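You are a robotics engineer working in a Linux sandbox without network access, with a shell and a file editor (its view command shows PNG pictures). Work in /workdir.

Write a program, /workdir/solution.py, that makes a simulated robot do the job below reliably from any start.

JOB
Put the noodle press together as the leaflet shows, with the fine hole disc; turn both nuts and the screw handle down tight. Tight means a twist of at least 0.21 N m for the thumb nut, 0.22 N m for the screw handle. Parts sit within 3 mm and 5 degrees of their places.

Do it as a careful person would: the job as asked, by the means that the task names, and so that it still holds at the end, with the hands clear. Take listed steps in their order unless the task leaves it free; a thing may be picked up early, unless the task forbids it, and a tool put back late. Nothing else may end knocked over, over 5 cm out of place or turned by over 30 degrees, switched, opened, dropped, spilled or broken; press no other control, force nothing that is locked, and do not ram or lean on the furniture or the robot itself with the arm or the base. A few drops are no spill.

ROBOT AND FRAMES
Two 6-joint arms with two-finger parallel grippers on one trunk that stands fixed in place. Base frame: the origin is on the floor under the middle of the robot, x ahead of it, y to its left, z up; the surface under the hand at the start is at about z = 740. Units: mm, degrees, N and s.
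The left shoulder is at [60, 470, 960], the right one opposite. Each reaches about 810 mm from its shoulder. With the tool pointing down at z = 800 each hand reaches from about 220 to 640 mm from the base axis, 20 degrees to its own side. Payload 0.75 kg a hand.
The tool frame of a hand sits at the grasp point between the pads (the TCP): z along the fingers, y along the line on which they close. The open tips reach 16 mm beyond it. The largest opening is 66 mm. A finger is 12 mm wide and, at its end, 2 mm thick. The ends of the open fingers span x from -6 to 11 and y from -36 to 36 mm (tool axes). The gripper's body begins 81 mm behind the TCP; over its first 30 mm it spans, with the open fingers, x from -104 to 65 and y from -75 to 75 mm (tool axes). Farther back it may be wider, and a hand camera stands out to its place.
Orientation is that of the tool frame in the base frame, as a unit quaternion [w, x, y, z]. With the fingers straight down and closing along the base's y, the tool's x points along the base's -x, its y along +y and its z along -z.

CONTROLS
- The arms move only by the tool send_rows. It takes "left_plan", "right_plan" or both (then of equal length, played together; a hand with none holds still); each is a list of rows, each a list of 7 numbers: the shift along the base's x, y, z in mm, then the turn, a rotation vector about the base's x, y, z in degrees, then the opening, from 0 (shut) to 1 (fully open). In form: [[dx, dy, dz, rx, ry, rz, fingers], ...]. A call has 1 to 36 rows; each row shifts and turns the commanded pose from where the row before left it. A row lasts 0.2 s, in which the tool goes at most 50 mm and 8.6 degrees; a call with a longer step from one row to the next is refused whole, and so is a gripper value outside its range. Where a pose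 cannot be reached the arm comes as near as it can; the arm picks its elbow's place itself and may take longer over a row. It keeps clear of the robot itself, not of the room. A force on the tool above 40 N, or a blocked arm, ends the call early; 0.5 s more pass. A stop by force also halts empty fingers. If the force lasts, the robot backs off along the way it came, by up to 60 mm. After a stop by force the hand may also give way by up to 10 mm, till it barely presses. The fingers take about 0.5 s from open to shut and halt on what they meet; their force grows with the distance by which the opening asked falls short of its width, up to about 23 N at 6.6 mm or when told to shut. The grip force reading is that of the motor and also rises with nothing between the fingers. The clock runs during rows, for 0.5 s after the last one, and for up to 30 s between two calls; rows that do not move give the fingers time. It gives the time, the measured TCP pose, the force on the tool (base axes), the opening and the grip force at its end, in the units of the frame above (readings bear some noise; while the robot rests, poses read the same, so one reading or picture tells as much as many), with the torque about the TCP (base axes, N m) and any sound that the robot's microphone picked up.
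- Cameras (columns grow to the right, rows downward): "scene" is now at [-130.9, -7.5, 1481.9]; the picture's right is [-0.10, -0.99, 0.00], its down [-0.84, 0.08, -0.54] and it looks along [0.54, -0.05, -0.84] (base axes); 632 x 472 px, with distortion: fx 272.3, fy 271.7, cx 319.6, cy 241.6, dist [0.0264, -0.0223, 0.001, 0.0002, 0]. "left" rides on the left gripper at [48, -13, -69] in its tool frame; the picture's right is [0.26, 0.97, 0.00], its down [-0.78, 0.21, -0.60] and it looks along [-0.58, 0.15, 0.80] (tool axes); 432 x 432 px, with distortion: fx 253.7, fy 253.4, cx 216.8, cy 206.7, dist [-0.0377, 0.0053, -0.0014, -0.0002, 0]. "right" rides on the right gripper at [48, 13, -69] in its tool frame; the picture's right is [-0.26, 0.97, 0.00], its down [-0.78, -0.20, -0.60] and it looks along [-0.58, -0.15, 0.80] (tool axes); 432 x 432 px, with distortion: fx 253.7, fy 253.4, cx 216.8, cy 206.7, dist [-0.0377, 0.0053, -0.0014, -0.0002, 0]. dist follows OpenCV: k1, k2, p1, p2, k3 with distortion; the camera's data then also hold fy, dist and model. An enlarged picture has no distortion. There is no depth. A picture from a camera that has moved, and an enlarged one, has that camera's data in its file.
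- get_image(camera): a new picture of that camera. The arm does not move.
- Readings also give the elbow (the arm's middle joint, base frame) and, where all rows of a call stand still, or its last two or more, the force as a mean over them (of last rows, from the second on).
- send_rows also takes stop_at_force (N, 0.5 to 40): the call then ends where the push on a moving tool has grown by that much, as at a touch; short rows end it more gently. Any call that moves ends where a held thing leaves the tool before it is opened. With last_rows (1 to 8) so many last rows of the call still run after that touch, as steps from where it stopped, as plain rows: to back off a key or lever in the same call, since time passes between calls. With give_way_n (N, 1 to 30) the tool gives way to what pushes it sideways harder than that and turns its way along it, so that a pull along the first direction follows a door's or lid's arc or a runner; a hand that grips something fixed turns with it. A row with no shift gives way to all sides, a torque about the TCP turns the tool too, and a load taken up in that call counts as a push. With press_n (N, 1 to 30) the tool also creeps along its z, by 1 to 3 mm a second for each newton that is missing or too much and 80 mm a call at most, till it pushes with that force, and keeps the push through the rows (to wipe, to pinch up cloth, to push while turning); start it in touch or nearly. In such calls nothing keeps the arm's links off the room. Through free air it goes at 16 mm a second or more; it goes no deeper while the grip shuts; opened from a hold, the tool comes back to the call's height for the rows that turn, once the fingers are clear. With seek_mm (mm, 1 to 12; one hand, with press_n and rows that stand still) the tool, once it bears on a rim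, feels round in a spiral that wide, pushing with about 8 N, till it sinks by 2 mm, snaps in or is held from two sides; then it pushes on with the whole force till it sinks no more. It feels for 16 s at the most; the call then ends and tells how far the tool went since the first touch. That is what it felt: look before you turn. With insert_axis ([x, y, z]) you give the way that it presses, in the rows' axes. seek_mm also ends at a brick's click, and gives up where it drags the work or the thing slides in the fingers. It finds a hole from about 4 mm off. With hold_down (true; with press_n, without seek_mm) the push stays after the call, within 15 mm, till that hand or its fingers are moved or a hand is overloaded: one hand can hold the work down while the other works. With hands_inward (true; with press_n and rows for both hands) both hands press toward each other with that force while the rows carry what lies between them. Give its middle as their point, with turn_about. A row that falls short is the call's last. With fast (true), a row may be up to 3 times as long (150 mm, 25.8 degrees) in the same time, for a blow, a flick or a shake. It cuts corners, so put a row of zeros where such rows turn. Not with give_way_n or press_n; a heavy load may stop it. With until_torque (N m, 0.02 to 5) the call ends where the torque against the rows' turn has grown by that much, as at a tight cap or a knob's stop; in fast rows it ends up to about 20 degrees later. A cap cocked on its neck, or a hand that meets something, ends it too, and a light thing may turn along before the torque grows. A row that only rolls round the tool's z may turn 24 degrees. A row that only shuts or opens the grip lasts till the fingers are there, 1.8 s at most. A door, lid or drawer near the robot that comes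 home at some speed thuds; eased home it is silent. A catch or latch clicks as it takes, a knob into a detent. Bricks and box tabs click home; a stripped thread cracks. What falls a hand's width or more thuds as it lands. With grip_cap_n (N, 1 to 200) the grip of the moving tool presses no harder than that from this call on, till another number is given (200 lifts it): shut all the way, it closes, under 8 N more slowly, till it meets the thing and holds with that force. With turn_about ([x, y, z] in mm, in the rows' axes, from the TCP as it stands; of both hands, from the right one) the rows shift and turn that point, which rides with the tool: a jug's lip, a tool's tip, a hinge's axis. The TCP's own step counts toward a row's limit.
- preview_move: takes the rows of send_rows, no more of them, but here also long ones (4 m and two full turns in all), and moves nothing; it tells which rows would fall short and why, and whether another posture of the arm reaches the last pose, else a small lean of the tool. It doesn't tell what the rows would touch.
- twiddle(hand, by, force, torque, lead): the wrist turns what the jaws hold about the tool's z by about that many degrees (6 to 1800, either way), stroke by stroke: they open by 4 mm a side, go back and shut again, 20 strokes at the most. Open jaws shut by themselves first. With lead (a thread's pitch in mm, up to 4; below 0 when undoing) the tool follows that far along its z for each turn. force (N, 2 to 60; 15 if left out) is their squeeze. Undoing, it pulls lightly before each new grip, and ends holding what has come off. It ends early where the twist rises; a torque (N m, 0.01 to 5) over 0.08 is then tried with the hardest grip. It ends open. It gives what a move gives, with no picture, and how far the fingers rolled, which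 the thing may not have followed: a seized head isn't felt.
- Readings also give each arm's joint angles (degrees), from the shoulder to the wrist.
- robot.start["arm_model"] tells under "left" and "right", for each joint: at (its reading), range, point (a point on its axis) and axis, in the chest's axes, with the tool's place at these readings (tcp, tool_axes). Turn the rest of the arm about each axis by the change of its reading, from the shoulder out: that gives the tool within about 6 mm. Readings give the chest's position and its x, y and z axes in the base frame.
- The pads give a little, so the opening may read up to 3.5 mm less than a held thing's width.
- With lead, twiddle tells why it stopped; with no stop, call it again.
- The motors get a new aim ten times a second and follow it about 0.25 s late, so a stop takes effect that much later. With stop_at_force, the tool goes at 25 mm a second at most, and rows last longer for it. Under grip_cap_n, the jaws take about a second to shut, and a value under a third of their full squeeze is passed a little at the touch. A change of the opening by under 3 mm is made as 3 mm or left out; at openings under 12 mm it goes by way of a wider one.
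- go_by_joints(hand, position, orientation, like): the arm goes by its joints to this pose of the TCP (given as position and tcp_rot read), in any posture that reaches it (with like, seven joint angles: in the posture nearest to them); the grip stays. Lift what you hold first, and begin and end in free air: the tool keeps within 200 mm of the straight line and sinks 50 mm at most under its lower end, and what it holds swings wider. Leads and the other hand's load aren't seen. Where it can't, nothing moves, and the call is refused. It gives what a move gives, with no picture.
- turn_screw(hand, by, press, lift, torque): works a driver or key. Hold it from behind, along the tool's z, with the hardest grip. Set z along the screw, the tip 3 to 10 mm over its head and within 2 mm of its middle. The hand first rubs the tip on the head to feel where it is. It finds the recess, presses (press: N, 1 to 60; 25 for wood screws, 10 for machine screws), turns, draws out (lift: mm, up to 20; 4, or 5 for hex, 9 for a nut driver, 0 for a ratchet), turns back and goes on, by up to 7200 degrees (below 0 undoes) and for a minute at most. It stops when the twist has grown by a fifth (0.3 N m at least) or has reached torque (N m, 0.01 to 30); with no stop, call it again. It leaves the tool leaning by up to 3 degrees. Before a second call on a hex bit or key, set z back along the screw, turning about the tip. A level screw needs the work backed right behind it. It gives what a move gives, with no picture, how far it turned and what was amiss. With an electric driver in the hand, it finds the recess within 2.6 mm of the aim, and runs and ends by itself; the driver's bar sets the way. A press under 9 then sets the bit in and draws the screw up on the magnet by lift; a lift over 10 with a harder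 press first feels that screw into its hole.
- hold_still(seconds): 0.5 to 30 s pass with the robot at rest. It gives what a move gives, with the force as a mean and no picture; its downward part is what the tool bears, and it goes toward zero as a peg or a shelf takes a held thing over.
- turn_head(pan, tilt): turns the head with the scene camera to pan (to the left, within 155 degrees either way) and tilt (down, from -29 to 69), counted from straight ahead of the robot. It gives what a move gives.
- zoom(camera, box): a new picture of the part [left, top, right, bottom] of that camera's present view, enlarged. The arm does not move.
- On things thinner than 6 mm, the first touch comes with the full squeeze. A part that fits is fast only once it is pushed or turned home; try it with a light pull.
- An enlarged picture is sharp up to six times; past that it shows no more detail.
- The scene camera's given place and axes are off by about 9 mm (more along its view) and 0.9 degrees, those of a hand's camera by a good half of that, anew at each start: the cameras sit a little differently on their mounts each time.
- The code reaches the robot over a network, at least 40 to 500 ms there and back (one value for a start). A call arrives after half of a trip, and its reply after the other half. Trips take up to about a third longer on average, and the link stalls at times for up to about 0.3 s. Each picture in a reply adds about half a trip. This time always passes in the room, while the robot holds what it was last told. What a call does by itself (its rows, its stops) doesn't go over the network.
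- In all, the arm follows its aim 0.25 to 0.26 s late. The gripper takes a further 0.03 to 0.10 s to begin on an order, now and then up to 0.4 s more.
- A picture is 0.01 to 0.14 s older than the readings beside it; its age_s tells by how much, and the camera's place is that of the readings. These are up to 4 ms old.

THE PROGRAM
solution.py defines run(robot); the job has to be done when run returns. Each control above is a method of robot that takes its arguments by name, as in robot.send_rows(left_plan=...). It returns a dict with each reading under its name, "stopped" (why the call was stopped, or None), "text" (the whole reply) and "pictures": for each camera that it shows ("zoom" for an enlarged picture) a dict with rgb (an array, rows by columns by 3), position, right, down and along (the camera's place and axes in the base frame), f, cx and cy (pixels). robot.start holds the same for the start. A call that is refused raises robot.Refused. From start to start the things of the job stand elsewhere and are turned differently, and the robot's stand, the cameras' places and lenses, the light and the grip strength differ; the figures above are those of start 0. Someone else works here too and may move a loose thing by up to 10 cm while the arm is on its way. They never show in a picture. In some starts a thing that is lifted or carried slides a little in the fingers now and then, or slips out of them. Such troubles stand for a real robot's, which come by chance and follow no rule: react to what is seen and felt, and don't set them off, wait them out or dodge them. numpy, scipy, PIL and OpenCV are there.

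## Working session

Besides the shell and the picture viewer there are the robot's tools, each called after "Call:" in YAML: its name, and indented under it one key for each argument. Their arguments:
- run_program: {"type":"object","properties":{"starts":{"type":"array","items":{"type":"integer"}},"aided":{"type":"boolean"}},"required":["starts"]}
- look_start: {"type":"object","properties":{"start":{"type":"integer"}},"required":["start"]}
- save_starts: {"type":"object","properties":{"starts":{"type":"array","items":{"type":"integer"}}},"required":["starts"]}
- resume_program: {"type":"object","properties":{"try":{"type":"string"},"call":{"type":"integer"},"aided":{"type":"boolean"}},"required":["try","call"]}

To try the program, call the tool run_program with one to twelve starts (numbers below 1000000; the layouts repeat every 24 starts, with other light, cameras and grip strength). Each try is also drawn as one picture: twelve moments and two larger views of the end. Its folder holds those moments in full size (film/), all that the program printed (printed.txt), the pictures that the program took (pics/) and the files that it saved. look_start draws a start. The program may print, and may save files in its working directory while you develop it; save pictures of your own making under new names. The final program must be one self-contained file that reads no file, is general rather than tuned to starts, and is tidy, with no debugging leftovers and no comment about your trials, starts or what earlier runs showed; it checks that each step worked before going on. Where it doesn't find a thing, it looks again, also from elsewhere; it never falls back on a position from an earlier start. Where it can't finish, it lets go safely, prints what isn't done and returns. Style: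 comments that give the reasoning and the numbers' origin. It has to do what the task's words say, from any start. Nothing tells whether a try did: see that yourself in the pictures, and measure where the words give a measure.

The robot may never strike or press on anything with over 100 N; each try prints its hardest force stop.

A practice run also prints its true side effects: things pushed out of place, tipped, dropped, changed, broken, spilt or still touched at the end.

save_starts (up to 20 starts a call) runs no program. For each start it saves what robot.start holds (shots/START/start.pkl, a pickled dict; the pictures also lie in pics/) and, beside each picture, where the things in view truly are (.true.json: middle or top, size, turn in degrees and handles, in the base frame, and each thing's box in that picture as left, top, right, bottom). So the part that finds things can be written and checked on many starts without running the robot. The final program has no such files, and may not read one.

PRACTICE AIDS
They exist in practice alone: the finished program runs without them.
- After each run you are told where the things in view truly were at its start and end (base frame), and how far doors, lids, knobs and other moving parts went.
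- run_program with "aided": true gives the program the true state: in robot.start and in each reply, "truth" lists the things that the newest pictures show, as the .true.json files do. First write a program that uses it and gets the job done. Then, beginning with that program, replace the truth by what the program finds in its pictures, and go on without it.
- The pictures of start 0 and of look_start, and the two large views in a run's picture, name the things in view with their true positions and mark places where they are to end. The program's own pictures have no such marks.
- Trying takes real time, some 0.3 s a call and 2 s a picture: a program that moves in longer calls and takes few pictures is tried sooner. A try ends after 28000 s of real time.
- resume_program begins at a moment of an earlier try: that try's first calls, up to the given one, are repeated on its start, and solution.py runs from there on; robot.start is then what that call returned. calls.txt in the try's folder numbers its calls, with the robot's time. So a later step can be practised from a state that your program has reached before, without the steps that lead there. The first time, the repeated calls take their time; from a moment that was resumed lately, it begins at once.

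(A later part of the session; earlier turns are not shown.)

```bash
cd /workdir; cat src/40_fit.py src/50_kin.py
```

```text
# ---------------------------------------------------------------- fitting shapes to pictures

def camera_pose(picture):
    axes = np.array([picture["right"], picture["down"], picture["along"]], float).T
    return pose(picture["position"], Rotation.from_matrix(axes).as_matrix())


class View:
    """One picture and the camera that took it."""

    def __init__(self, picture, camera):
        self.rgb = np.ascontiguousarray(picture["rgb"])
        self.f, self.cx, self.cy = picture["f"], picture["cx"], picture["cy"]
        self.camera, self.place = camera, camera.place
        self.height, self.width = self.rgb.shape[:2]
        # The root lifts the contrast in the dark green parts to that of the bright ones.
        self.tone = cv2.GaussianBlur(np.sqrt(self.rgb.astype(np.float32) + 6), (0, 0), 0.7)
        self._maps = {}

    @property
    def eye(self):
        return self.place[:3, 3]

    def local(self, points):
        return (np.asarray(points, float) - self.eye) @ self.place[:3, :3]

    def project(self, points):
        local = self.local(points)
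        return local[..., :2] / np.maximum(local[..., 2:], 1.0) * self.f + (self.cx, self.cy)

    def rates(self, points, about):
        """How the points' pixels change with a shift, and with a turn about the given point (n x 2 x 6)."""
        local = self.local(points)
        flat = np.concatenate([np.tile(np.eye(2), (len(local), 1, 1)), -(local[:, :2] / local[:, 2:])[..., None]], 2)
        shift = flat @ self.place[:3, :3].T * (self.f / local[:, 2])[:, None, None]
        return np.concatenate([shift, np.radians(np.cross((points - about)[:, None], shift))], 2)

    def scale(self, point):
        """Pixels to a millimetre at that point."""
        return self.f / max(self.local(point)[2], 1.0)

    def inside(self, pixel, margin=3):
        return ((pixel > margin) & (pixel < (self.width - 1 - margin, self.height - 1 - margin))).all(-1)

    def sample(self, pixel, image=None):
        pixel = np.asarray(pixel, np.float32)
        flat = pixel.reshape(len(pixel), -1, 2)
        out = cv2.remap(self.tone if image is None else image, flat, None, cv2.INTER_LINEAR,
                        borderMode=cv2.BORDER_REPLICATE)
        return out.reshape(*pixel.shape[:-1], -1)

    def edge_maps(self, shrink):
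        """Edge strength (0 to 1) for eight directions, in a picture shrunk by that factor."""
        if shrink not in self._maps:
            small = cv2.resize(self.tone, None, fx=1 / shrink, fy=1 / shrink, interpolation=cv2.INTER_AREA)
            gx, gy = (cv2.Sobel(small, cv2.CV_32F, *d, ksize=3) / 8 for d in ((1, 0), (0, 1)))
            xx, xy, yy = (gx * gx).sum(2), (gx * gy).sum(2), (gy * gy).sum(2)
            strength = np.sqrt(xx + yy)
            # What stands out from its surroundings counts: soft shadows and busy print do not.
            strength = strength / (strength + 0.12 + cv2.GaussianBlur(strength, (0, 0), 3))
            angle = np.arctan2(2 * xy, xx - yy)
            maps = [strength * np.clip(np.cos(angle - k * np.pi / 4), 0, 1) ** 2 for k in range(8)]
            self._maps[shrink] = np.array([cv2.GaussianBlur(cv2.dilate(m, np.ones((3, 3))) + m, (0, 0), 0.6) / 2
                                           for m in maps])
        return self._maps[shrink]


def hidden(points, eye, blockers):
    """Which points lie behind any of the blockers, each a shape and its pose."""
    out = np.zeros(len(points), bool)
    rays = unit(points - eye)
    for shape, place in blockers:
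        centre = apply(place, shape.middle) - eye
        near = ~out & (np.linalg.norm(np.cross(rays, centre), axis=1) < shape.size / 2 + 30)
        if near.any():
            back = inv(place)
            out[near] = shape.hides(apply(back, points[near]), apply(back, eye))
    return out


class Trace:
    """The samples of a shape that one view shows at a pose."""

    def __init__(self, view, shape, place, blockers=(), spacing=4.0, most=500, whole=False):
        self.view, self.shape = view, shape
        eye = apply(inv(place), view.eye)
        points, weight, out = shape.edges(eye)
        world = apply(place, points)
        which = np.flatnonzero((weight > 0) & (view.local(world)[:, 2] > 20)
                               & (whole | view.inside(view.project(world))))
        stride = max(1.0, spacing / (shape.step * view.scale(apply(place, shape.middle))), len(which) / most / 1.5)
        which = which[np.arange(0, len(which) - 0.5, stride).astype(int)]
        lifted = points[which] + 0.35 * out[which]
        seen = ~shape.hides(lifted, eye)
        seen[seen] = ~hidden(apply(place, lifted[seen]), view.eye, blockers)
        self.which, self.weight = which[seen], weight[which[seen]]
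        self.points = points[self.which]

    def __len__(self):
        return len(self.which)

    def pixels(self, place):
        """Pixel, unit normal and pixels a millimetre along the edge, for each sample."""
        pixel = self.view.project(apply(place, self.points))
        along = self.view.project(apply(place, self.points + 0.1 * self.shape.tangent[self.which])) - pixel
        return pixel, unit(along)[:, ::-1] * (1, -1), np.linalg.norm(along, axis=1) * 10

    def directions(self, place):
        """Which of the eight edge maps each sample belongs to."""
        normal = self.pixels(place)[1]
        return np.round(np.arctan2(normal[:, 1], normal[:, 0]) * 8 / np.pi).astype(int) % 8

    def search(self, place, reach):
        """Keeps, for each sample, the four strongest edges within reach pixels across it."""
        self.start, self.normal, density = self.pixels(place)
        across = np.arange(-reach - 2, reach + 2.1, 0.5)
        length = np.maximum(3.0, self.shape.smear[self.which] * density)
        along = self.normal[:, ::-1] * (1, -1) * length[:, None]
        spots = (self.start[:, None, None] + across[None, :, None, None] * self.normal[:, None, None]
                 + np.linspace(-0.4, 0.4, 5)[None, None, :, None] * along[:, None, None])
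        profile = self.view.sample(spots).mean(2)
        slope = np.linalg.norm(profile[:, 3:] - profile[:, :-3], axis=2) / 1.5
        left, mid, right = slope[:, :-2], slope[:, 1:-1], slope[:, 2:]
        peak = np.where((mid > left) & (mid >= right), mid, 0)
        best = np.argsort(-peak, axis=1)[:, :4]
        left, mid, right, peak = (np.take_along_axis(v, best, 1) for v in (left, mid, right, peak))
        self.offset = across[best + 1] + 0.75 + 0.25 * (left - right) / np.minimum(left - 2 * mid + right, -1e-6)
        # A slope of 0.15 a pixel is about twice the grain; the floor under a peak takes soft shading out.
        peak = np.maximum(peak - np.quantile(slope, 0.3, axis=1)[:, None], 0)
        self.strength = peak ** 2 / (peak ** 2 + 0.15 ** 2) * (0.35 + 0.65 * peak / (peak.max(1, keepdims=True) + 1e-6))

    def misfit(self, place, spread):
        """Distance to the likeliest edge, its weight, and how the distance changes with the pose."""
        world = apply(place, self.points)
        moved = ((self.view.project(world) - self.start) * self.normal).sum(1)
        distance = self.offset - moved[:, None]
        likely = self.strength / (1 + (distance / spread) ** 2) ** 2
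        best = likely.argmax(1)[:, None]
        distance, likely = (np.take_along_axis(v, best, 1)[:, 0] for v in (distance, likely))
        return distance, likely, (self.normal[:, None] @ self.view.rates(world, place[:3, 3]))[:, 0]


class Fit:
    """A fitted pose and its covariance. score is the share of the expected edges that were found, count
    their number, and surprise the squared distance from where it was expected, in standard deviations."""

    def __init__(self, place, spread, score=0.0, count=0, surprise=0.0):
        self.place, self.spread, self.score, self.count, self.surprise = place, spread, score, count, surprise

    @property
    def merit(self):
        return self.score * self.count / (self.count + 8) - 0.003 * self.surprise


def refine(view, shape, place, prior, spread, blockers, reach):
    """Moves a shape from place till its edges lie on the picture's, held to prior by the covariance spread."""
    stiffness = np.linalg.inv(spread)
    for reach in [r for r in (14, 9, 5, 3) if r <= reach] + [2, 2]:
        trace = Trace(view, shape, place, blockers)
        if len(trace) < 6:
            return Fit(prior, spread)
        trace.search(place, reach)
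        for width in np.geomspace(0.8 * reach, max(0.8, reach / 3), 4):
            distance, likely, rates = trace.misfit(place, width)
            # Neighbouring samples share their errors, so each counts as good to two pixels only.
            weight = trace.weight * likely / max(2.0, width) ** 2
            info = stiffness + rates.T @ (rates * weight[:, None])
            place = nudged(place, np.linalg.solve(info, stiffness @ gap(place, prior) + rates.T @ (weight * distance)))
    away = gap(prior, place)
    score = np.average(np.minimum(1, 2 * likely), weights=trace.weight)
    return Fit(place, np.linalg.inv(info), score, len(trace), away @ stiffness @ away)


def slide(view, shape, place, blockers, reach):
    """Slides the shape's edges over the picture by up to reach pixels; gives the best scores and shifts."""
    shrink = int(np.clip(round(shape.size * view.scale(apply(place, shape.middle)) / 130), 1, 3))
    trace = Trace(view, shape, place, blockers, spacing=3 * shrink, most=160)
    if len(trace) < 6:
        return []
    span = int(min(reach, view.width / 2) / shrink) + 1
    maps = np.pad(view.edge_maps(shrink), ((0, 0), (span, span + 1), (span, span + 1)), constant_values=0.12)
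    total = np.zeros((2 * span + 1,) * 2, np.float32)
    corners = ((trace.pixels(place)[0] + 0.5) / shrink).astype(int)
    for (u, v), direction, weight in zip(corners, trace.directions(place), trace.weight / trace.weight.sum()):
        total += weight * maps[direction, v:v + 2 * span + 1, u:u + 2 * span + 1]
    peaks = sorted(np.argwhere(total == cv2.dilate(total, np.ones((5, 5)))), key=lambda p: -total[p[0], p[1]])
    return [(total[v, u], (np.array([u, v]) - span) * shrink) for v, u in peaks[:4]]


def locate(view, shape, prior, spread, blockers):
    """The best fit of a shape that is expected at prior, with that covariance."""
    trace = Trace(view, shape, prior, blockers, most=60)
    if len(trace) < 6:
        return Fit(prior, spread)
    rates = view.rates(apply(prior, trace.points), prior[:3, 3])
    mean, root = rates.mean(0), np.linalg.cholesky(spread)
    scatter = mean @ spread @ mean.T + np.eye(2)
    gain = spread @ mean.T @ np.linalg.inv(scatter)
    # Sliding covers the shift in the picture; the greatest change of the outline beyond that needs its own starts.
    _, bends, ways = np.linalg.svd((rates - mean).reshape(-1, 6) @ root / np.sqrt(len(rates)), full_matrices=False)
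    starts = []
    for times in (0, -1.6, 1.6) if bends[0] > 3 else (0,):
        place = nudged(prior, times * root @ ways[0])
        for score, shift in slide(view, shape, place, blockers, 4 * np.sqrt(np.trace(scatter)) + 2):
            unlikely = shift @ np.linalg.solve(scatter, shift) + times ** 2
            starts.append((score - 0.002 * unlikely, nudged(place, gain @ shift)))
    starts.sort(key=lambda start: -start[0])
    fits = [refine(view, shape, place, prior, spread, blockers, 5 + 2 * bends[0])
            for place in [prior] + [place for _, place in starts[:3]]]
    return max(fits, key=lambda fit: fit.merit)


# ---------------------------------------------------------------- kinematics

class Linkage:
    """Closed-form kinematics of one arm. The left arm mirrors the right; its three roll angles are negated."""

    def __init__(self, start, hand):
        model = start["arm_model"][hand]
        points = np.array(model["point"], float)
        self.mirror = np.array([1, 1, 1, 1, 1, 1] if hand == "right" else [-1, 1, 1, -1, 1, -1], float)
        self.shoulder = points[1] + start["chest position"]
        upper = points[3] - points[1]
        self.upper, self.fore = norm(upper), norm(points[5] - points[3])
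        self.tool = norm(model["tcp"] - points[5])
        self.crank = np.degrees(np.arctan2(norm(upper[:2]), upper[2])) - model["at"][1]
        self.limits = np.delete(np.array(model["range"], float), 2, 0)

    def chain(self, q):
        """Elbow, wrist and tool pose."""
        waist = rot((0, 0, q[0]))
        elbow = self.shoulder + waist @ rot((0, q[1] + self.crank, 0)) @ UP * self.upper
        turn = waist @ rot((0, q[1] + q[2], 0))
        wrist = elbow + turn[:, 2] * self.fore
        turn = turn @ rot((0, 0, q[3])) @ rot((0, q[4], 0)) @ rot((0, 0, q[5]))
        return elbow, wrist, pose(wrist + turn[:, 2] * self.tool, turn)

    def forward(self, q):
        return self.chain(q)[2]

    def inverse(self, tool, near=None):
        """The elbow-up joint angles, with the wrist bent forward; None where the arm is too short."""
        x, y, z = tool[:3, 3] - tool[:3, 2] * self.tool - self.shoulder
        out, span = np.hypot(x, y), np.sqrt(x * x + y * y + z * z)
        bend = (span ** 2 - self.upper ** 2 - self.fore ** 2) / (2 * self.upper * self.fore)
        if abs(bend) > 1:
            return None
        bend = np.arccos(bend)
        lean = np.arctan2(out, z) - np.arctan2(self.fore * np.sin(bend), self.upper + self.fore * np.cos(bend))
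        q = np.degrees([np.arctan2(y, x), lean, bend, 0, 0, 0]) + (0, -self.crank, self.crank, 0, 0, 0)
        rest = (rot((0, 0, q[0])) @ rot((0, q[1] + q[2], 0))).T @ tool[:3, :3]
        q[3:] = np.degrees([np.arctan2(rest[1, 2], rest[0, 2]), np.arccos(np.clip(rest[2, 2], -1, 1)),
                            np.arctan2(rest[2, 1], -rest[2, 0])])
        if near is not None:
            q[5] = near[5] + wrap(q[5] - near[5])
        return q
```

```bash
cd /workdir; cat src/55_belief.py src/60_room.py src/70_arm.py
```

```text
# ---------------------------------------------------------------- what is believed, and how surely

class Belief:
    """One Kalman filter over the poses of all things, the cameras' mounts and the arms' errors.

    The readings are some degrees off, so only pictures tie a hand to a part. Every fit of a shape in a picture
    measures the pose between a camera and a thing, and corrects all that has a share in that pose.
    """

    def __init__(self):
        self.nodes, self.spread = [], np.zeros((0, 0))

    def add(self, node, size):
        self.nodes.append(node)
        self.spread = np.pad(self.spread, (0, size))
        return slice(len(self.spread) - size, len(self.spread))

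    def rates(self, node, point):
        """How a node's pose, taken about that point, changes with the whole state."""
        out = np.zeros((6, len(self.spread)))
        while node is not None:
            out[:, node.slots] = lever(point - node.place[:3, 3]) @ node.rates()
            node = node.parent
        return out

    def between(self, node, other):
        """The same for the pose of one node as seen from another, and the covariance of that pose."""
        point = node.place[:3, 3]
        rates = self.rates(node, point) - self.rates(other, point)
        return rates, rates @ self.spread @ rates.T

    def expect(self, node, camera):
        """As between, plus what a fit errs by of itself: 0.1 mm, and 0.3 % of the distance along the sight line."""
        rates, spread = self.between(node, camera)
        sight = node.place[:3, 3] - camera.place[:3, 3]
        spread += np.diag(np.square([0.1] * 3 + [0.05] * 3))
        spread[:3, :3] += np.outer(sight, sight) * 0.003 ** 2
        return rates, spread

    def take(self, node, camera, fit):
        rates, spread = self.expect(node, camera)
        gain = self.spread @ rates.T @ np.linalg.inv(spread)
        change = gain @ gap(node.place, fit.place)
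        self.spread -= gain @ (spread - fit.spread) @ gain.T
        self.spread = (self.spread + self.spread.T) / 2
        for each in self.nodes:
            each.correct(change[each.slots])


class Node:
    """A pose that is being estimated, relative to its parent (None for the room)."""

    def __init__(self, belief, parent, place, sigma):
        self.belief, self.slots = belief, belief.add(self, len(sigma))
        self.put(parent, place, sigma)

    @property
    def place(self):
        return self.local if self.parent is None else self.parent.place @ self.local

    def rates(self):
        return np.eye(6) if self.parent is None else both_turned(self.parent.place)

    def correct(self, by):
        self.local = nudged(self.local, by)

    def put(self, parent, place, sigma, about=None):
        """Starts afresh at this pose in the room, from now on going with that parent."""
        self.parent, self.local = parent, place if parent is None else inv(parent.place) @ place
        self.belief.spread[self.slots] = self.belief.spread[:, self.slots] = 0
        self.loosen(sigma, about)

    def loosen(self, sigma, about=None):
        """Allows for a move of that size, along and round the axes of about (by default upright, at the node)."""
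        about = pose(self.place[:3, 3]) if about is None else about
        rates = self.rates().T @ lever(self.place[:3, 3] - about[:3, 3]) @ both_turned(about)
        self.belief.spread[self.slots, self.slots] += rates @ np.diag(np.square(sigma)) @ rates.T


def flat(shift, turn=0.0):
    """The spread of something that stands on a level top."""
    return [shift, shift, 0.1, 0.1, 0.1, turn]


class Thing(Node):
    def __init__(self, belief, kind, name=None):
        self.kind, self.shape, self.name = kind, kind.shape, name or kind.name
        super().__init__(belief, None, pose(), np.zeros(6))

    @property
    def root(self):
        """The lowest thing of the stack that this one belongs to."""
        return self.parent.root if isinstance(self.parent, Thing) else self

    @property
    def outline(self):
        return apply(self.place, self.kind.balls[:, :3])

    @property
    def middle(self):
        return apply(self.place, self.shape.middle)


class Camera(Node):
    def __init__(self, rig, name, arm, sigma):
        self.rig, self.name, self.arm = rig, name, arm
        picture = rig.last["pictures"][name]
        self.told, self.count = camera_pose(picture), 1
        if arm:
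            self.told = inv(arm.read) @ self.told
        super().__init__(rig.belief, arm, arm.place @ self.told if arm else self.told, sigma)
        self.whole = View(picture, self)
        self.size = np.array([self.whole.width, self.whole.height], float)

    def sees(self, points, tool=None):
        """The points' pixels, and which of them are in the picture (with the tool there, if given)."""
        self.whole.place = self.place if tool is None else tool @ self.local
        pixel = self.whole.project(points)
        return pixel, self.whole.inside(pixel, 6) & (self.whole.local(points)[:, 2] > 30)

    def enlarge(self, low, high):
        picture = self.rig.ask("zoom", camera=self.name, box=[float(v) for v in (*low, *high)])["pictures"]["zoom"]
        if self.arm:
            # The arm creeps, and the picture tells the reading of its own moment, more finely than a call does.
            # The mount that ties the two is the mean over all pictures.
            self.count += 1
            self.told = nudged(self.told, gap(self.told, inv(self.arm.called) @ camera_pose(picture)) / self.count)
            self.arm.note(camera_pose(picture) @ inv(self.told))
        return picture

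    def shoot(self, points=None, margin=0.0):
        """A picture, enlarged (which also undistorts it) to show the points with so many mm round them."""
        middle = half = self.size / 2
        if points is not None:
            pixel, shown = self.sees(points)
            if shown.any():
                border = margin * self.whole.scale(points[shown].mean(0)) + 5
                low, high = (pixel.min(0) - border).clip(0, self.size), (pixel.max(0) + border).clip(0, self.size)
                half = half * np.clip(((high - low) / self.size).max(), 1 / 6, 1)  # sharp up to six times
                middle = ((low + high) / 2).clip(half, self.size - half)
        return View(self.enlarge(middle - half, middle + half), self)

    def panorama(self, points, times=4.5):
        """One large picture of the points, blended from overlapping enlargements."""
        pixel = self.sees(points)[0]
        low, high = pixel.min(0).clip(0, self.size), pixel.max(0).clip(0, self.size)
        tile = self.size / times
        f, centre = self.whole.f * times, ((self.whole.cx, self.whole.cy) - low) * times
        size = tuple(int(v) for v in (high - low) * times)
        ramps = [np.minimum(np.arange(n), np.arange(n)[::-1]).clip(0, 40) for n in self.size[::-1]]
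        feather = np.outer(*ramps).astype(np.float32)[..., None]
        total = np.zeros((*size[::-1], 4), np.float32)
        for corner in itertools.product(*(np.linspace(a, b - t, int((b - a - t) / (0.85 * t)) + 2)
                                          for a, b, t in zip(low, high, tile))):
            picture = self.enlarge(corner, corner + tile)
            scale = f / picture["f"]
            move = np.c_[np.eye(2) * scale, centre - scale * np.array([picture["cx"], picture["cy"]])]
            total += cv2.warpAffine(np.dstack([picture["rgb"] * feather, feather]), move, size)
        rgb = total[..., :3] / np.maximum(total[..., 3:], 1e-3)
        return View(dict(rgb=rgb.clip(0, 255).astype(np.uint8), f=f, cx=centre[0], cy=centre[1]), self)
# ---------------------------------------------------------------- keeping clear

def moved_balls(place, balls):
    return np.c_[apply(place, balls[:, :3]), balls[:, 3]]


PLATFORM = slab((-300, -700, 780), (195, 700, 838))  # what the arms are bolted to


class Obstacles:
    """The table, the robot's platform, the bulk of some things, and some balls (the other arm)."""

    def __init__(self, things, balls=None):
        blocks = [(place @ pose(block[:3]), block[3:]) for kind, place in things for block in kind.bulk]
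        blocks.append((pose(PLATFORM[:3]), PLATFORM[3:]))
        back = np.array([inv(place) for place, _ in blocks]).reshape(-1, 4, 4)
        self.turns, self.shifts = back[:, :3, :3], back[:, :3, 3]
        self.sizes = np.array([size for _, size in blocks]).reshape(-1, 5)
        self.centres = np.array([place[:3, 3] for place, _ in blocks]).reshape(-1, 3)
        self.radii = np.hypot(np.hypot(*self.sizes[:, :2].T) + self.sizes[:, 3], self.sizes[:, 2])
        self.balls = balls

    def room(self, balls, table=True, enough=40.0):
        """The least gap between the balls and any obstacle, up to enough."""
        points, radius = balls[:, :3], balls[:, 3]
        least = min(enough, (points[:, 2] - radius).min() - TABLE) if table else enough
        low, high = (points - radius[:, None]).min(0), (points + radius[:, None]).max(0)
        near = np.linalg.norm(self.centres - self.centres.clip(low, high), axis=1) < self.radii + enough
        if near.any():
            hx, hy, hz, r, wall = self.sizes[near].T[:, :, None]
            x, y, z = np.abs(self.turns[near] @ points.T + self.shifts[near][:, :, None]).transpose(1, 0, 2)
            x, y, z = x - hx, y - hy, z - hz
            out = np.hypot(x.clip(0), y.clip(0)) + np.minimum(np.maximum(x, y), 0) - r
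            out = np.maximum(out, -out - wall)
            distance = np.hypot(out.clip(0), z.clip(0)) + np.minimum(np.maximum(out, z), 0)
            least = min(least, (distance - radius).min())
        if self.balls is not None:
            other = self.balls[:, :3]
            other = self.balls[np.linalg.norm(other - other.clip(low, high), axis=1) < self.balls[:, 3] + enough]
            if len(other):
                least = min(least, (cdist(points, other[:, :3]) - radius[:, None] - other[:, 3]).min())
        return float(least)


# ---------------------------------------------------------------- moving one arm

class Trouble(Exception):
    """A step did not work as it should."""


class WrongDisc(Trouble):
    """Seen from near, the disc is not the one with the fine holes."""


# Joint ranges, less a margin for the friction: a command out of reach would be cut short without notice.
LOW, HIGH = np.array([-120, -60, 28, -120, 8, -170.0]), np.array([120, 70, 165, 120, 122, 170.0])
PARK = np.array([0, -25, 105, 0, 100, 0.0])  # high at its own side, out of the scene camera's way
JOINT_ERROR = [1.0, 0.6, 0.8, 2.5, 1.7, 1.5]  # standard deviation of true angle less reading
STRAY = np.array([1.5, 1.5, 1.5, 0.3, 0.3, 0.3])  # the rest of the error, which changes over some 60 degrees of travel
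RUN_UP = np.array([0.3, 0.45, 0.4, 0.45, 0.5, 0.8])  # the last stretch of a fine move: 2 to 3 mm for each joint


def spare(q):
    """How far the joints are from the ends of their ranges."""
    return np.minimum(q - LOW, HIGH - q).min()


class Arm(Node):
    """Where the hand truly is, and how to get it somewhere in spite of the joints' friction.

    Friction acts like play: a joint moves only while its command is a whole band ahead of it. goal is where
    the joints are meant to be and pull is how far the command is ahead of that, in bands.
    """

    def __init__(self, rig, hand):
        self.rig, self.hand, self.link = rig, hand, Linkage(rig.last, hand)
        self.belief, self.parent, self.slots = rig.belief, None, rig.belief.add(self, 15)
        self.belief.spread[self.slots, self.slots] = np.diag(np.square([*JOINT_ERROR, 1.5, 1.5, 1.5, *STRAY]))
        self.errors = np.zeros(15)  # of six joints, of the shoulder's place, and the stray part
        self.q = self.joints
        self.update()
        self.goal, self.pull = self.q, np.zeros(6)
        self.order, self.load, self.held = WIDEST, None, None  # the opening asked for; what it carries, and by which grip
        self.camera = Camera(rig, hand, self, [3.5] * 3 + [0.35] * 3)

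    # ---- where it is

    def reading(self, name):
        return self.rig.last[f"{self.hand}_{name}"]

    @property
    def joints(self):
        return np.delete(self.reading("joint angles"), 2) * self.link.mirror

    @property
    def twist(self):
        """The torque against turning clockwise, with the wrist's own friction in it."""
        return -self.read[:3, 2] @ self.reading("torque")

    @property
    def opening(self):
        return round(max(self.reading("opening"), 0) * 2) / 2

    def update(self):
        self.called = pose(self.reading("position"), Rotation.from_quat(np.roll(self.reading("tcp_rot"), -1)).as_matrix())
        self.note(self.called)

    def note(self, read):
        # The pose is given more finely than the joint angles are.
        q = self.link.inverse(read, self.joints)
        q = self.joints if q is None else q
        keep = np.exp(-max(norm((q - self.q) * (1, 1, 1, 1, 1, 0.3)) - 0.15, 0) / 60)
        stray = slice(self.slots.stop - 6, self.slots.stop)
        self.belief.spread[stray] *= keep
        self.belief.spread[:, stray] *= keep
        self.belief.spread[stray, stray] += np.diag(STRAY ** 2) * (1 - keep ** 2)
        self.errors[9:] *= keep
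        self.read, self.q = read, q
        self.correct(0)

    def correct(self, by):
        self.errors += by
        self.local = self.at(self.q)

    def rates(self):
        joints = [gap(self.local, self.at(self.q + step)) * 100 for step in np.eye(6) / 100]
        return np.c_[np.transpose(joints), np.eye(6, 3), np.eye(6)]

    @property
    def _rest(self):
        return self.errors[9:] + np.r_[self.errors[6:9], 0, 0, 0]

    def at(self, q):
        """The true pose of the tool at these readings."""
        return nudged(self.link.forward(q + self.errors[:6]), self._rest)

    def solve(self, tool, near=None):
        """The readings at which the tool truly has this pose; None if they are out of range."""
        q = self.link.inverse(nudged(tool, -self._rest), near)
        return q - self.errors[:6] if q is not None and spare(q - self.errors[:6]) > 0 else None

    def reach(self, tool, near=None):
        q = self.solve(tool, near)
        if q is None:
            raise Trouble(f"the {self.hand} hand cannot reach that far")
        return q

    def balls(self, q=None, opening=None):
        """Balls that fill the fingers, and those that fill the rest of the hand and the forearm."""
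        elbow, wrist, tool = self.link.chain((self.q if q is None else q) + self.errors[:6])
        tool = nudged(tool, self._rest)
        fingers, body = hand_balls(self.hand, self.opening if opening is None else opening)
        forearm = np.c_[np.linspace(elbow, wrist, 7), np.full(7, 40)]
        return moved_balls(tool, fingers), np.r_[moved_balls(tool, body), forearm]

    def strain(self, tools, obstacles, opening=WIDEST, least=3.0):
        """How awkward it is for the hand to go through these poses; infinite if it cannot."""
        joints = [self.solve(tool) for tool in tools]
        if any(q is None for q in joints) or np.ptp(joints, axis=0).max() > 60:
            return np.inf
        play, room = spare(np.array(joints)), np.inf
        for q in joints[::-1]:
            fingers, body = self.balls(q, opening)
            # The bulky part of the hand is known less well than the fingers, and swings wider.
            room = min(room, obstacles.room(fingers, table=False), obstacles.room(body) - 5)
            if room < least or play < 2.5:
                return np.inf
        return 4 / (room + 1 - least) ** 0.7 + 6 / play + abs(joints[0][3]) / 80 + abs(joints[0][5]) / 500

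    # ---- moving

    def _send(self, rows, **options):
        """Plays the rows; gives the reason for a stop, if there was one."""
        for first in range(0, len(rows), 36):
            plan = [[*map(float, row), self.order / WIDEST] for row in rows[first:first + 36]]
            stopped = self.rig.call("send_rows", **{self.hand + "_plan": plan}, **options)["stopped"]
            if stopped:
                self.forget_command()
                if "held thing left" in stopped:
                    self.rig.forget(self.load)
                    raise Trouble("a thing slipped out of the fingers")
                return stopped
        return None

    def slack(self, q):
        """How far each joint sags, and half its play. At the shoulder both grow with the load, so with the reach."""
        _, wrist, tool = self.link.chain(q)
        load = norm((wrist + 90 * tool[:3, 2] - self.link.shoulder)[:2]) / 500
        return (np.array([0, 1.45 * load + 0.15, 0.25, 0, -0.08, 0]),
                np.array([0.14, 0.77 * load + 0.45, 0.43, 0.16, 0.18, 0.14]))

    def command(self, q):
        sag, band = self.slack(q)
        return self.link.forward(q - sag + self.pull * band)

    def forget_command(self):
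        """For when the robot has set the command to the measured pose."""
        sag, band = self.slack(self.q)
        self.goal, self.pull = self.q, (sag / band).clip(-1, 1)

    def follow(self, path, learn=1.0, **options):
        """Takes the joints along the path, a row for each point. Of what they then still lack, the share learn
        is put down to the command, so that the next move makes up for it; in touch with something that is 0."""
        aim, mark, rows = self.command(self.goal), self.goal, []
        for q in path:
            moves = abs(q - mark) > 0.06
            self.pull, mark = np.where(moves, np.sign(q - mark), self.pull), np.where(moves, q, mark)
            step, aim = gap(aim, self.command(q)), self.command(q)
            count = int(max(norm(step[:3]) / 49, norm(step[3:]) / (23.5 if options.get("fast") else 8.5))) + 1
            rows += [step / count] * count
        idle = abs(np.diff([self.goal, *path], axis=0)).sum(0) < 0.15
        self.goal = path[-1]
        stopped = self._send(rows + [np.zeros(6)], **options)
        if stopped and "torque grew" not in stopped:
            raise Trouble(f"the {self.hand} hand met something")
        if not stopped:
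            lack = learn * (self.goal - self.q)
            self.goal, self.pull = self.goal - lack, (self.pull + idle * lack / self.slack(self.q)[1]).clip(-1, 1)
        return stopped

    def eased(self, stops, pace=36.0):
        """A path through these joint angles that starts and ends gently, at most pace mm a row."""
        stops = np.array(stops)
        lengths = [max(norm(gap(self.at(a), self.at(b))[:3]) / pace, abs(b - a).max() / (pace / 5), 1e-6)
                   for a, b in zip(stops, stops[1:])]
        marks = np.r_[0, np.cumsum(lengths)]
        count = int(marks[-1]) + 3
        speed = np.minimum(np.minimum(np.arange(count), np.arange(count)[::-1]) + 0.7, 3)
        along = np.cumsum(speed) / speed.sum() * marks[-1]
        return np.transpose([np.interp(along, marks, column) for column in stops.T])

    def line(self, tool, pace):
        """The joint angles along the straight line from where the hand is meant to be to this pose."""
        start, path = self.at(self.goal), [self.goal]
        way = gap(start, tool)
        count = int(max(norm(way[:3]), 3 * norm(way[3:])) / pace) + 1
        for k in range(count):
            path.append(self.reach(nudged(start, way * (k + 1) / count), path[-1]))
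        return path[1:]

    def glide(self, tool, pace=8.0, learn=1.0, **options):
        return self.follow(self.line(tool, pace), learn, **options)

    def settle(self, tool, onward=-10 * UP, within=0.7):
        """Comes to rest at a pose nearby, each joint arriving the way that it has to go on: then the friction
        is the same each time, and the stroke onward runs straight."""
        q = self.reach(tool, self.goal)
        stroke = (self.reach(shifted(tool, onward), q) - q) / norm(onward)
        side = np.where(abs(stroke) > 0.006, np.sign(stroke), (-1, 1, 1, 1, -1, -1))
        # Each try lands some 0.4 mm off by chance, so only the first one is believed in full.
        for times, learn in ((1, 1), (1, 0.6), (1, 0.5), (1.5, 0.5), (1.5, 0.5)):
            back = times * RUN_UP * side + 3 * stroke
            self.follow([*self.eased([self.goal, q - back], 15)[1:], q - back, q - back / 2, q], learn)
            if norm(gap(self.place, tool) * (1, 1, 0.4, 0.7, 0.7, 0.4)) < within:
                break

    def push(self, tool, pace=3.0):
        """Goes for a pose that may lie beyond a touch; gives the shift that the hand is then short of it."""
        self.glide(tool, pace, learn=0)
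        return gap(self.place, tool)[:3]

    def relax(self):
        """Takes the command back to where the hand is, so that it presses on nothing."""
        step, self.goal = gap(self.command(self.goal), self.command(self.q)), self.q
        self._send([step / 4] * 4)

    def rest(self):
        """Takes the command to the middle of the joints' play, where they do not creep."""
        aim, self.pull = self.command(self.goal), np.zeros(6)
        self._send([gap(aim, self.command(self.goal)) / 2] * 2)

    def roll(self, to, fast=False, **options):
        """Turns the wrist alone, to that angle."""
        count = int(abs(to - self.goal[5]) / (23 if fast else 8.3)) + 1
        return self.follow(np.linspace(self.goal, [*self.goal[:5], to], count + 1)[1:], fast=fast, **options)

    def grip(self, opening):
        if opening != self.order:
            self.order = opening
            self._send([np.zeros(6)] * 2)
```

```bash
cd /workdir; cat src/75_find.py src/80_rig.py
```

```text
# ---------------------------------------------------------------- finding things anywhere on the table

ZONE = np.array([[220, -640], [760, 640]])  # the part of the table that the arms can work on


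def colours(view):
    """Masks for the parts' colours, judged against the table's white in the same picture."""
    smooth = cv2.blur(view.rgb, (3, 3)).astype(np.float32) + 2
    pixel = view.project(grid(np.arange(340, 620, 12), np.arange(-600, 600, 12), [TABLE]))
    pixel = pixel[view.inside(pixel)]
    table = view.sample(pixel, smooth)[:, :] if len(pixel) > 50 else smooth[::9, ::9].reshape(-1, 3)
    red, green, blue = cv2.split(smooth / table[table.sum(1) >= np.quantile(table.sum(1), 0.6)].mean(0))
    # Red and blue over green are about 0.7 and 0.8 for the paint, 1.4 and 0.3 for brass and wood,
    # and 1.8 and 0.7 for the handle.
    masks = {"green": red < 0.88 * green, "brass": (blue < 0.58 * green) & (red > 1.05 * green),
             "red": (red > 1.4 * green) & (blue > 0.45 * green)}
    return {**masks, "grey": ~(masks["green"] | masks["brass"] | masks["red"])}


def near_edge(view):
    """The x at which the white top begins."""
    xs = np.arange(ZONE[0, 0], 450, 3.0)
    blue = view.sample(view.project(grid(xs, np.arange(-450, 451, 30), [TABLE])).reshape(len(xs), -1, 2))[..., 2]
    level = np.quantile(blue, 0.6, axis=1)
    return xs[np.argmax(level > 0.85 * level.max())]


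def colour_share(view, masks, kind, place, offsets=np.zeros((1, 3))):
    """The share of a kind's spots that show their colour (for its worst colour), at each shifted place."""
    shares = []
    for colour, spots in kind.spots.items():
        u, v = view.project(apply(place, spots) + offsets[:, None]).astype(int).transpose(2, 0, 1)
        inside = (u >= 0) & (u < view.width) & (v >= 0) & (v < view.height)
        shares.append((masks[colour][v * inside, u * inside] & inside).mean(1))
    return np.min(shares, 0)


def scan(view, masks, kind, blockers, zone=ZONE):
    """Tries a kind at every place and turn in the zone; gives the likely places, the best first."""
    cell = 0.2 * (view.eye[2] - TABLE) + 20
    found = []
    for x, y in itertools.product(*(np.arange(a + cell / 2, b + cell / 2, cell) for a, b in zone.T)):
        centre = np.array([x, y, TABLE])
        if view.local(centre)[2] < 60 or not view.inside(view.project(centre), -cell * view.scale(centre) / 2):
            continue
        # Coarse enough that the thing spans some 60 pixels; steps of two of those, or 6 degrees, still hit its edges.
        shrink = int(np.clip(round(min(kind.shape.size, 260) * view.scale(centre) / 60), 1, 6))
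        steps = np.arange(-cell / 2, cell / 2, 2 * shrink / view.scale(centre))
        offsets = grid(steps, steps, [0])
        for yaw in np.arange(*kind.yaws):
            place = kind.lying(x, y, yaw)
            share = colour_share(view, masks, kind, place, offsets)
            some, share = offsets[share > 0.45], share[share > 0.45]
            if not len(some):
                continue
            place, some = shifted(place, some.mean(0)), some - some.mean(0)
            trace = Trace(view, kind.shape, place, spacing=2 * shrink, most=60, whole=True)
            maps = view.edge_maps(shrink)
            u, v = ((view.project(apply(place, trace.points) + some[:, None]) + 0.5) / shrink).astype(int).transpose(2, 0, 1)
            edges = maps[trace.directions(place), v.clip(0, maps.shape[1] - 1), u.clip(0, maps.shape[2] - 1)]
            score = edges @ trace.weight / trace.weight.sum() * (0.5 + share / 2)
            for _ in range(2):
                best = score.argmax()
                found.append((score[best], shifted(place, some[best])))
                score[np.linalg.norm(some - some[best], axis=1) < 25] = 0
    places = []
    for _, place in sorted(found, key=lambda item: -item[0]):
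        if all(norm(gap(place, other) * (1, 1, 1, 0.2, 0.2, 0.2)) > 15 for other in places):
            spots = apply(place, np.vstack(list(kind.spots.values())))
            if hidden(spots, view.eye, blockers).mean() < 0.6:
                places.append(place)
                if len(places) == 8:
                    break
    return places


def hole_count(view, disc):
    """How many dark holes a disc shows within its plain rim."""
    steps = np.arange(-24, 24, 0.25)
    face = view.sample(view.project(apply(disc.place, grid(steps, steps, [3]))).reshape(len(steps), -1, 2)).mean(2)
    # Holes of about 3 mm stand out as dips between blurs of 0.7 and 2 mm.
    dips = cv2.GaussianBlur(face, (0, 0), 8) - cv2.GaussianBlur(face, (0, 0), 3)
    radius = np.hypot(*np.meshgrid(steps, steps))
    deepest = (dips == cv2.dilate(dips, np.ones((13, 13)))) & (radius < 20)
    return int((dips[deepest] > 0.35 * dips[deepest].max()).sum())
# ---------------------------------------------------------------- the robot and what it knows of the table

class Rig:
    def __init__(self, robot):
        self.robot, self.last = robot, robot.start
        self.belief, self.things = Belief(), []
        self.near = ZONE[0, 0]  # how near to the robot the table is known to reach
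        self.arms = [Arm(self, "left"), Arm(self, "right")]
        self.head = Camera(self, "scene", None, [9.0] * 3 + [0.9] * 3)

    def ask(self, name, **arguments):
        try:
            return getattr(self.robot, name)(**arguments)
        except self.robot.Refused as refusal:
            raise Trouble(f"the robot refused {name}: {refusal}") from refusal

    def call(self, name, **arguments):
        self.last = self.ask(name, **arguments)
        for arm in self.arms:
            arm.update()
        return self.last

    def other(self, arm):
        return self.arms[arm is self.arms[0]]

    # ---- looking

    def blockers(self, view, but=None):
        out = [(thing.shape, thing.place) for thing in self.things if thing is not but]
        for arm in self.arms:
            if arm is not but:
                out.append((jaws(arm.opening), arm.place))
            if arm is not view.camera.arm:
                out.append((Balls(arm.balls()[1]), np.eye(4)))
        return out

    def shows(self, view, thing):
        """Whether most of a thing would be in that picture, were it where it is thought to be."""
        whole = len(Trace(view, thing.shape, thing.place, whole=True))
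        return len(Trace(view, thing.shape, thing.place, self.blockers(view, thing))) > 0.6 * whole

    def observe(self, view, node, least=0.45, start=None):
        """Fits a thing, or an arm's own fingers, to a picture and learns from the fit if it is a good one.
        Given a start, the fit is sought only there."""
        view.place = view.camera.place
        shape = jaws(node.opening) if node in self.arms else node.shape
        known = node.place, self.belief.expect(node, view.camera)[1], self.blockers(view, node)
        fit = locate(view, shape, *known) if start is None else refine(view, shape, start, *known, 5)
        good = fit.score > least and fit.count >= 12 and fit.surprise < 45
        if good:
            self.belief.take(node, view.camera, fit)
            view.place = view.camera.place
        return good

    def look(self, camera, *things, points=None):
        """One picture of these things (or of those points); gives the things that were found in it."""
        doubt = max(np.sqrt(np.trace(self.belief.between(thing, camera)[1][:3, :3])) for thing in things)
        points = np.vstack([thing.outline for thing in things]) if points is None else points
        view = camera.shoot(points, 5 + 2 * doubt)
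        return [thing for thing in things if self.observe(view, thing)]

    def confirm(self, camera, thing):
        """Looks at a thing that stands on the table. One that has gone is forgotten, and so searched for anew."""
        thing.loosen(flat(0.7, 0.5))
        if not self.look(camera, thing):
            self.forget(thing)
            raise Trouble(f"the {thing.name} is not where it was")

    def forget(self, thing):
        self.things = [other for other in self.things if thing not in (other, other.root)]
        for arm in self.arms:
            if thing and arm.load is thing:
                thing.put(None, thing.place, np.zeros(6))
                arm.load = None

    def discover(self, view, things, zone=ZONE):
        """Searches a picture for things whose places are not known, and takes in those that it finds."""
        masks = colours(view)
        doubt = np.diag(np.square([5, 5, 0.012 * (view.eye[2] - TABLE), 1, 1, 4]))
        for thing in [thing for thing in things if thing not in self.things]:
            kind, blockers = thing.kind, self.blockers(view)
            taken = Obstacles([(other.kind, other.place) for other in self.things])
            best, best_merit = None, 0.45  # true fits score 0.5 to 0.95
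            for place in scan(view, masks, kind, blockers, zone):
                fit = locate(view, kind.shape, place, doubt, blockers)
                shown = fit.count / max(len(Trace(view, kind.shape, fit.place, spacing=4.0, whole=True)), 1)
                merit = fit.merit * min(1, 0.35 + shown, 0.4 + colour_share(view, masks, kind, fit.place)[0])
                # The fit may float a little along the line of sight; the thing itself lies on the table.
                lying = nudged(place, gap(place, fit.place) * (0, 0, 0, 0, 0, 1))
                middle, height = apply(fit.place, kind.shape.middle), apply(lying, kind.shape.middle)
                middle += (middle - view.eye) * (height[2] - middle[2]) / (middle[2] - view.eye[2])
                lying = shifted(lying, middle - height)
                bulk = moved_balls(lying, np.r_[kind.balls, [[*kind.shape.middle, 4]]])
                if merit > best_merit and taken.room(bulk, table=False) > -4:
                    best, best_merit = lying, merit
            if best is not None:
                # Of the turns that look alike, the one nearest to its last keeps what it bears on the right side.
                turn = yaw_of(thing.place) - yaw_of(best)
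                thing.put(None, best @ spun(turn - wrap(turn, kind.period or 360)), flat(25, 8))
                self.things.append(thing)
                self.observe(view, thing, start=best)

    # ---- keeping clear

    def layout(self, but=()):
        return [(thing.kind, thing.place) for thing in self.things if thing not in but]

    def obstacles(self, arm):
        return Obstacles(self.layout(but=[arm.load]), np.vstack(self.other(arm).balls()))

    def swept(self, arm, q):
        """Balls for the arm at these joint angles, with what it carries."""
        balls = list(arm.balls(q))
        if arm.load:
            balls.append(moved_balls(arm.at(q) @ arm.load.local, arm.load.kind.balls))
        return np.vstack(balls)

    def travel(self, arm, q):
        """Goes by the joints, as low as 20 mm of room on the way allows (less where it starts and ends)."""
        def ladder(q):
            """Ever higher poses over this one: straight up while that is in reach, then by the shoulder."""
            rungs = [q]
            for _ in range(6):
                top = rungs[-1]
                higher = arm.solve(shifted(arm.at(top), 55 * UP), top)
                if higher is None:
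                    by = np.clip(top[1] + 35, 0, 9)
                    higher = top + (0, -by, 0, 0, np.clip(HIGH[4] - 3 - top[4], 0, by), 0)
                rungs.append(higher)
            return rungs

        def clear(q, margin):
            tip = arm.at(q)[:3, 3]
            need = min(margin, *(room - 1.5 + margin * norm(tip - place) / 130 for room, place in ends))
            return obstacles.room(self.swept(arm, q)) > need

        obstacles = self.obstacles(arm)
        ends = [(obstacles.room(self.swept(arm, end)), arm.at(end)[:3, 3]) for end in (arm.goal, q)]
        up, down = ladder(arm.goal), ladder(q)
        for margin in (20, 10, 4):
            for first, last in sorted(itertools.product(range(7), repeat=2), key=sum):
                stops = up[:first + 1] + down[last::-1]
                if all(clear(point, margin) for point in arm.eased(stops, 14)):
                    arm.follow(arm.eased(stops, margin + 8 if arm.load else margin + 18))
                    return
        raise Trouble(f"there is no free way for the {arm.hand} hand")

    def park(self, arm):
        if abs(arm.goal - PARK).max() > 8:
            self.travel(arm, PARK)

    # ---- choosing poses

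    def vantage(self, arm, point, distance, rolls=range(-150, 151, 30)):
        """Joint angles at which the hand's camera has a free sight of the point, past the open fingers."""
        obstacles, best = self.obstacles(arm), (np.inf, None)
        blockers = [(thing.shape, thing.place) for thing in self.things if norm((thing.middle - point)[:2]) > 25]
        ahead = apply(arm.camera.local, unit((0, -0.22, 1)) * distance)
        for roll, tilt in itertools.product(rolls, (0, 15, 30)):
            turn = rot((0, 0, bearing(point - arm.link.shoulder))) @ rot((0, 180 - tilt, 0)) @ rot((0, 0, roll))
            tool = pose(point - turn @ ahead, turn)
            cost = arm.strain([tool], obstacles, least=25) + tilt / 30
            if cost < best[0] and not hidden(point[None], (tool @ arm.camera.local)[:3, 3], blockers)[0]:
                best = cost, arm.solve(tool)
        return best[1]
```

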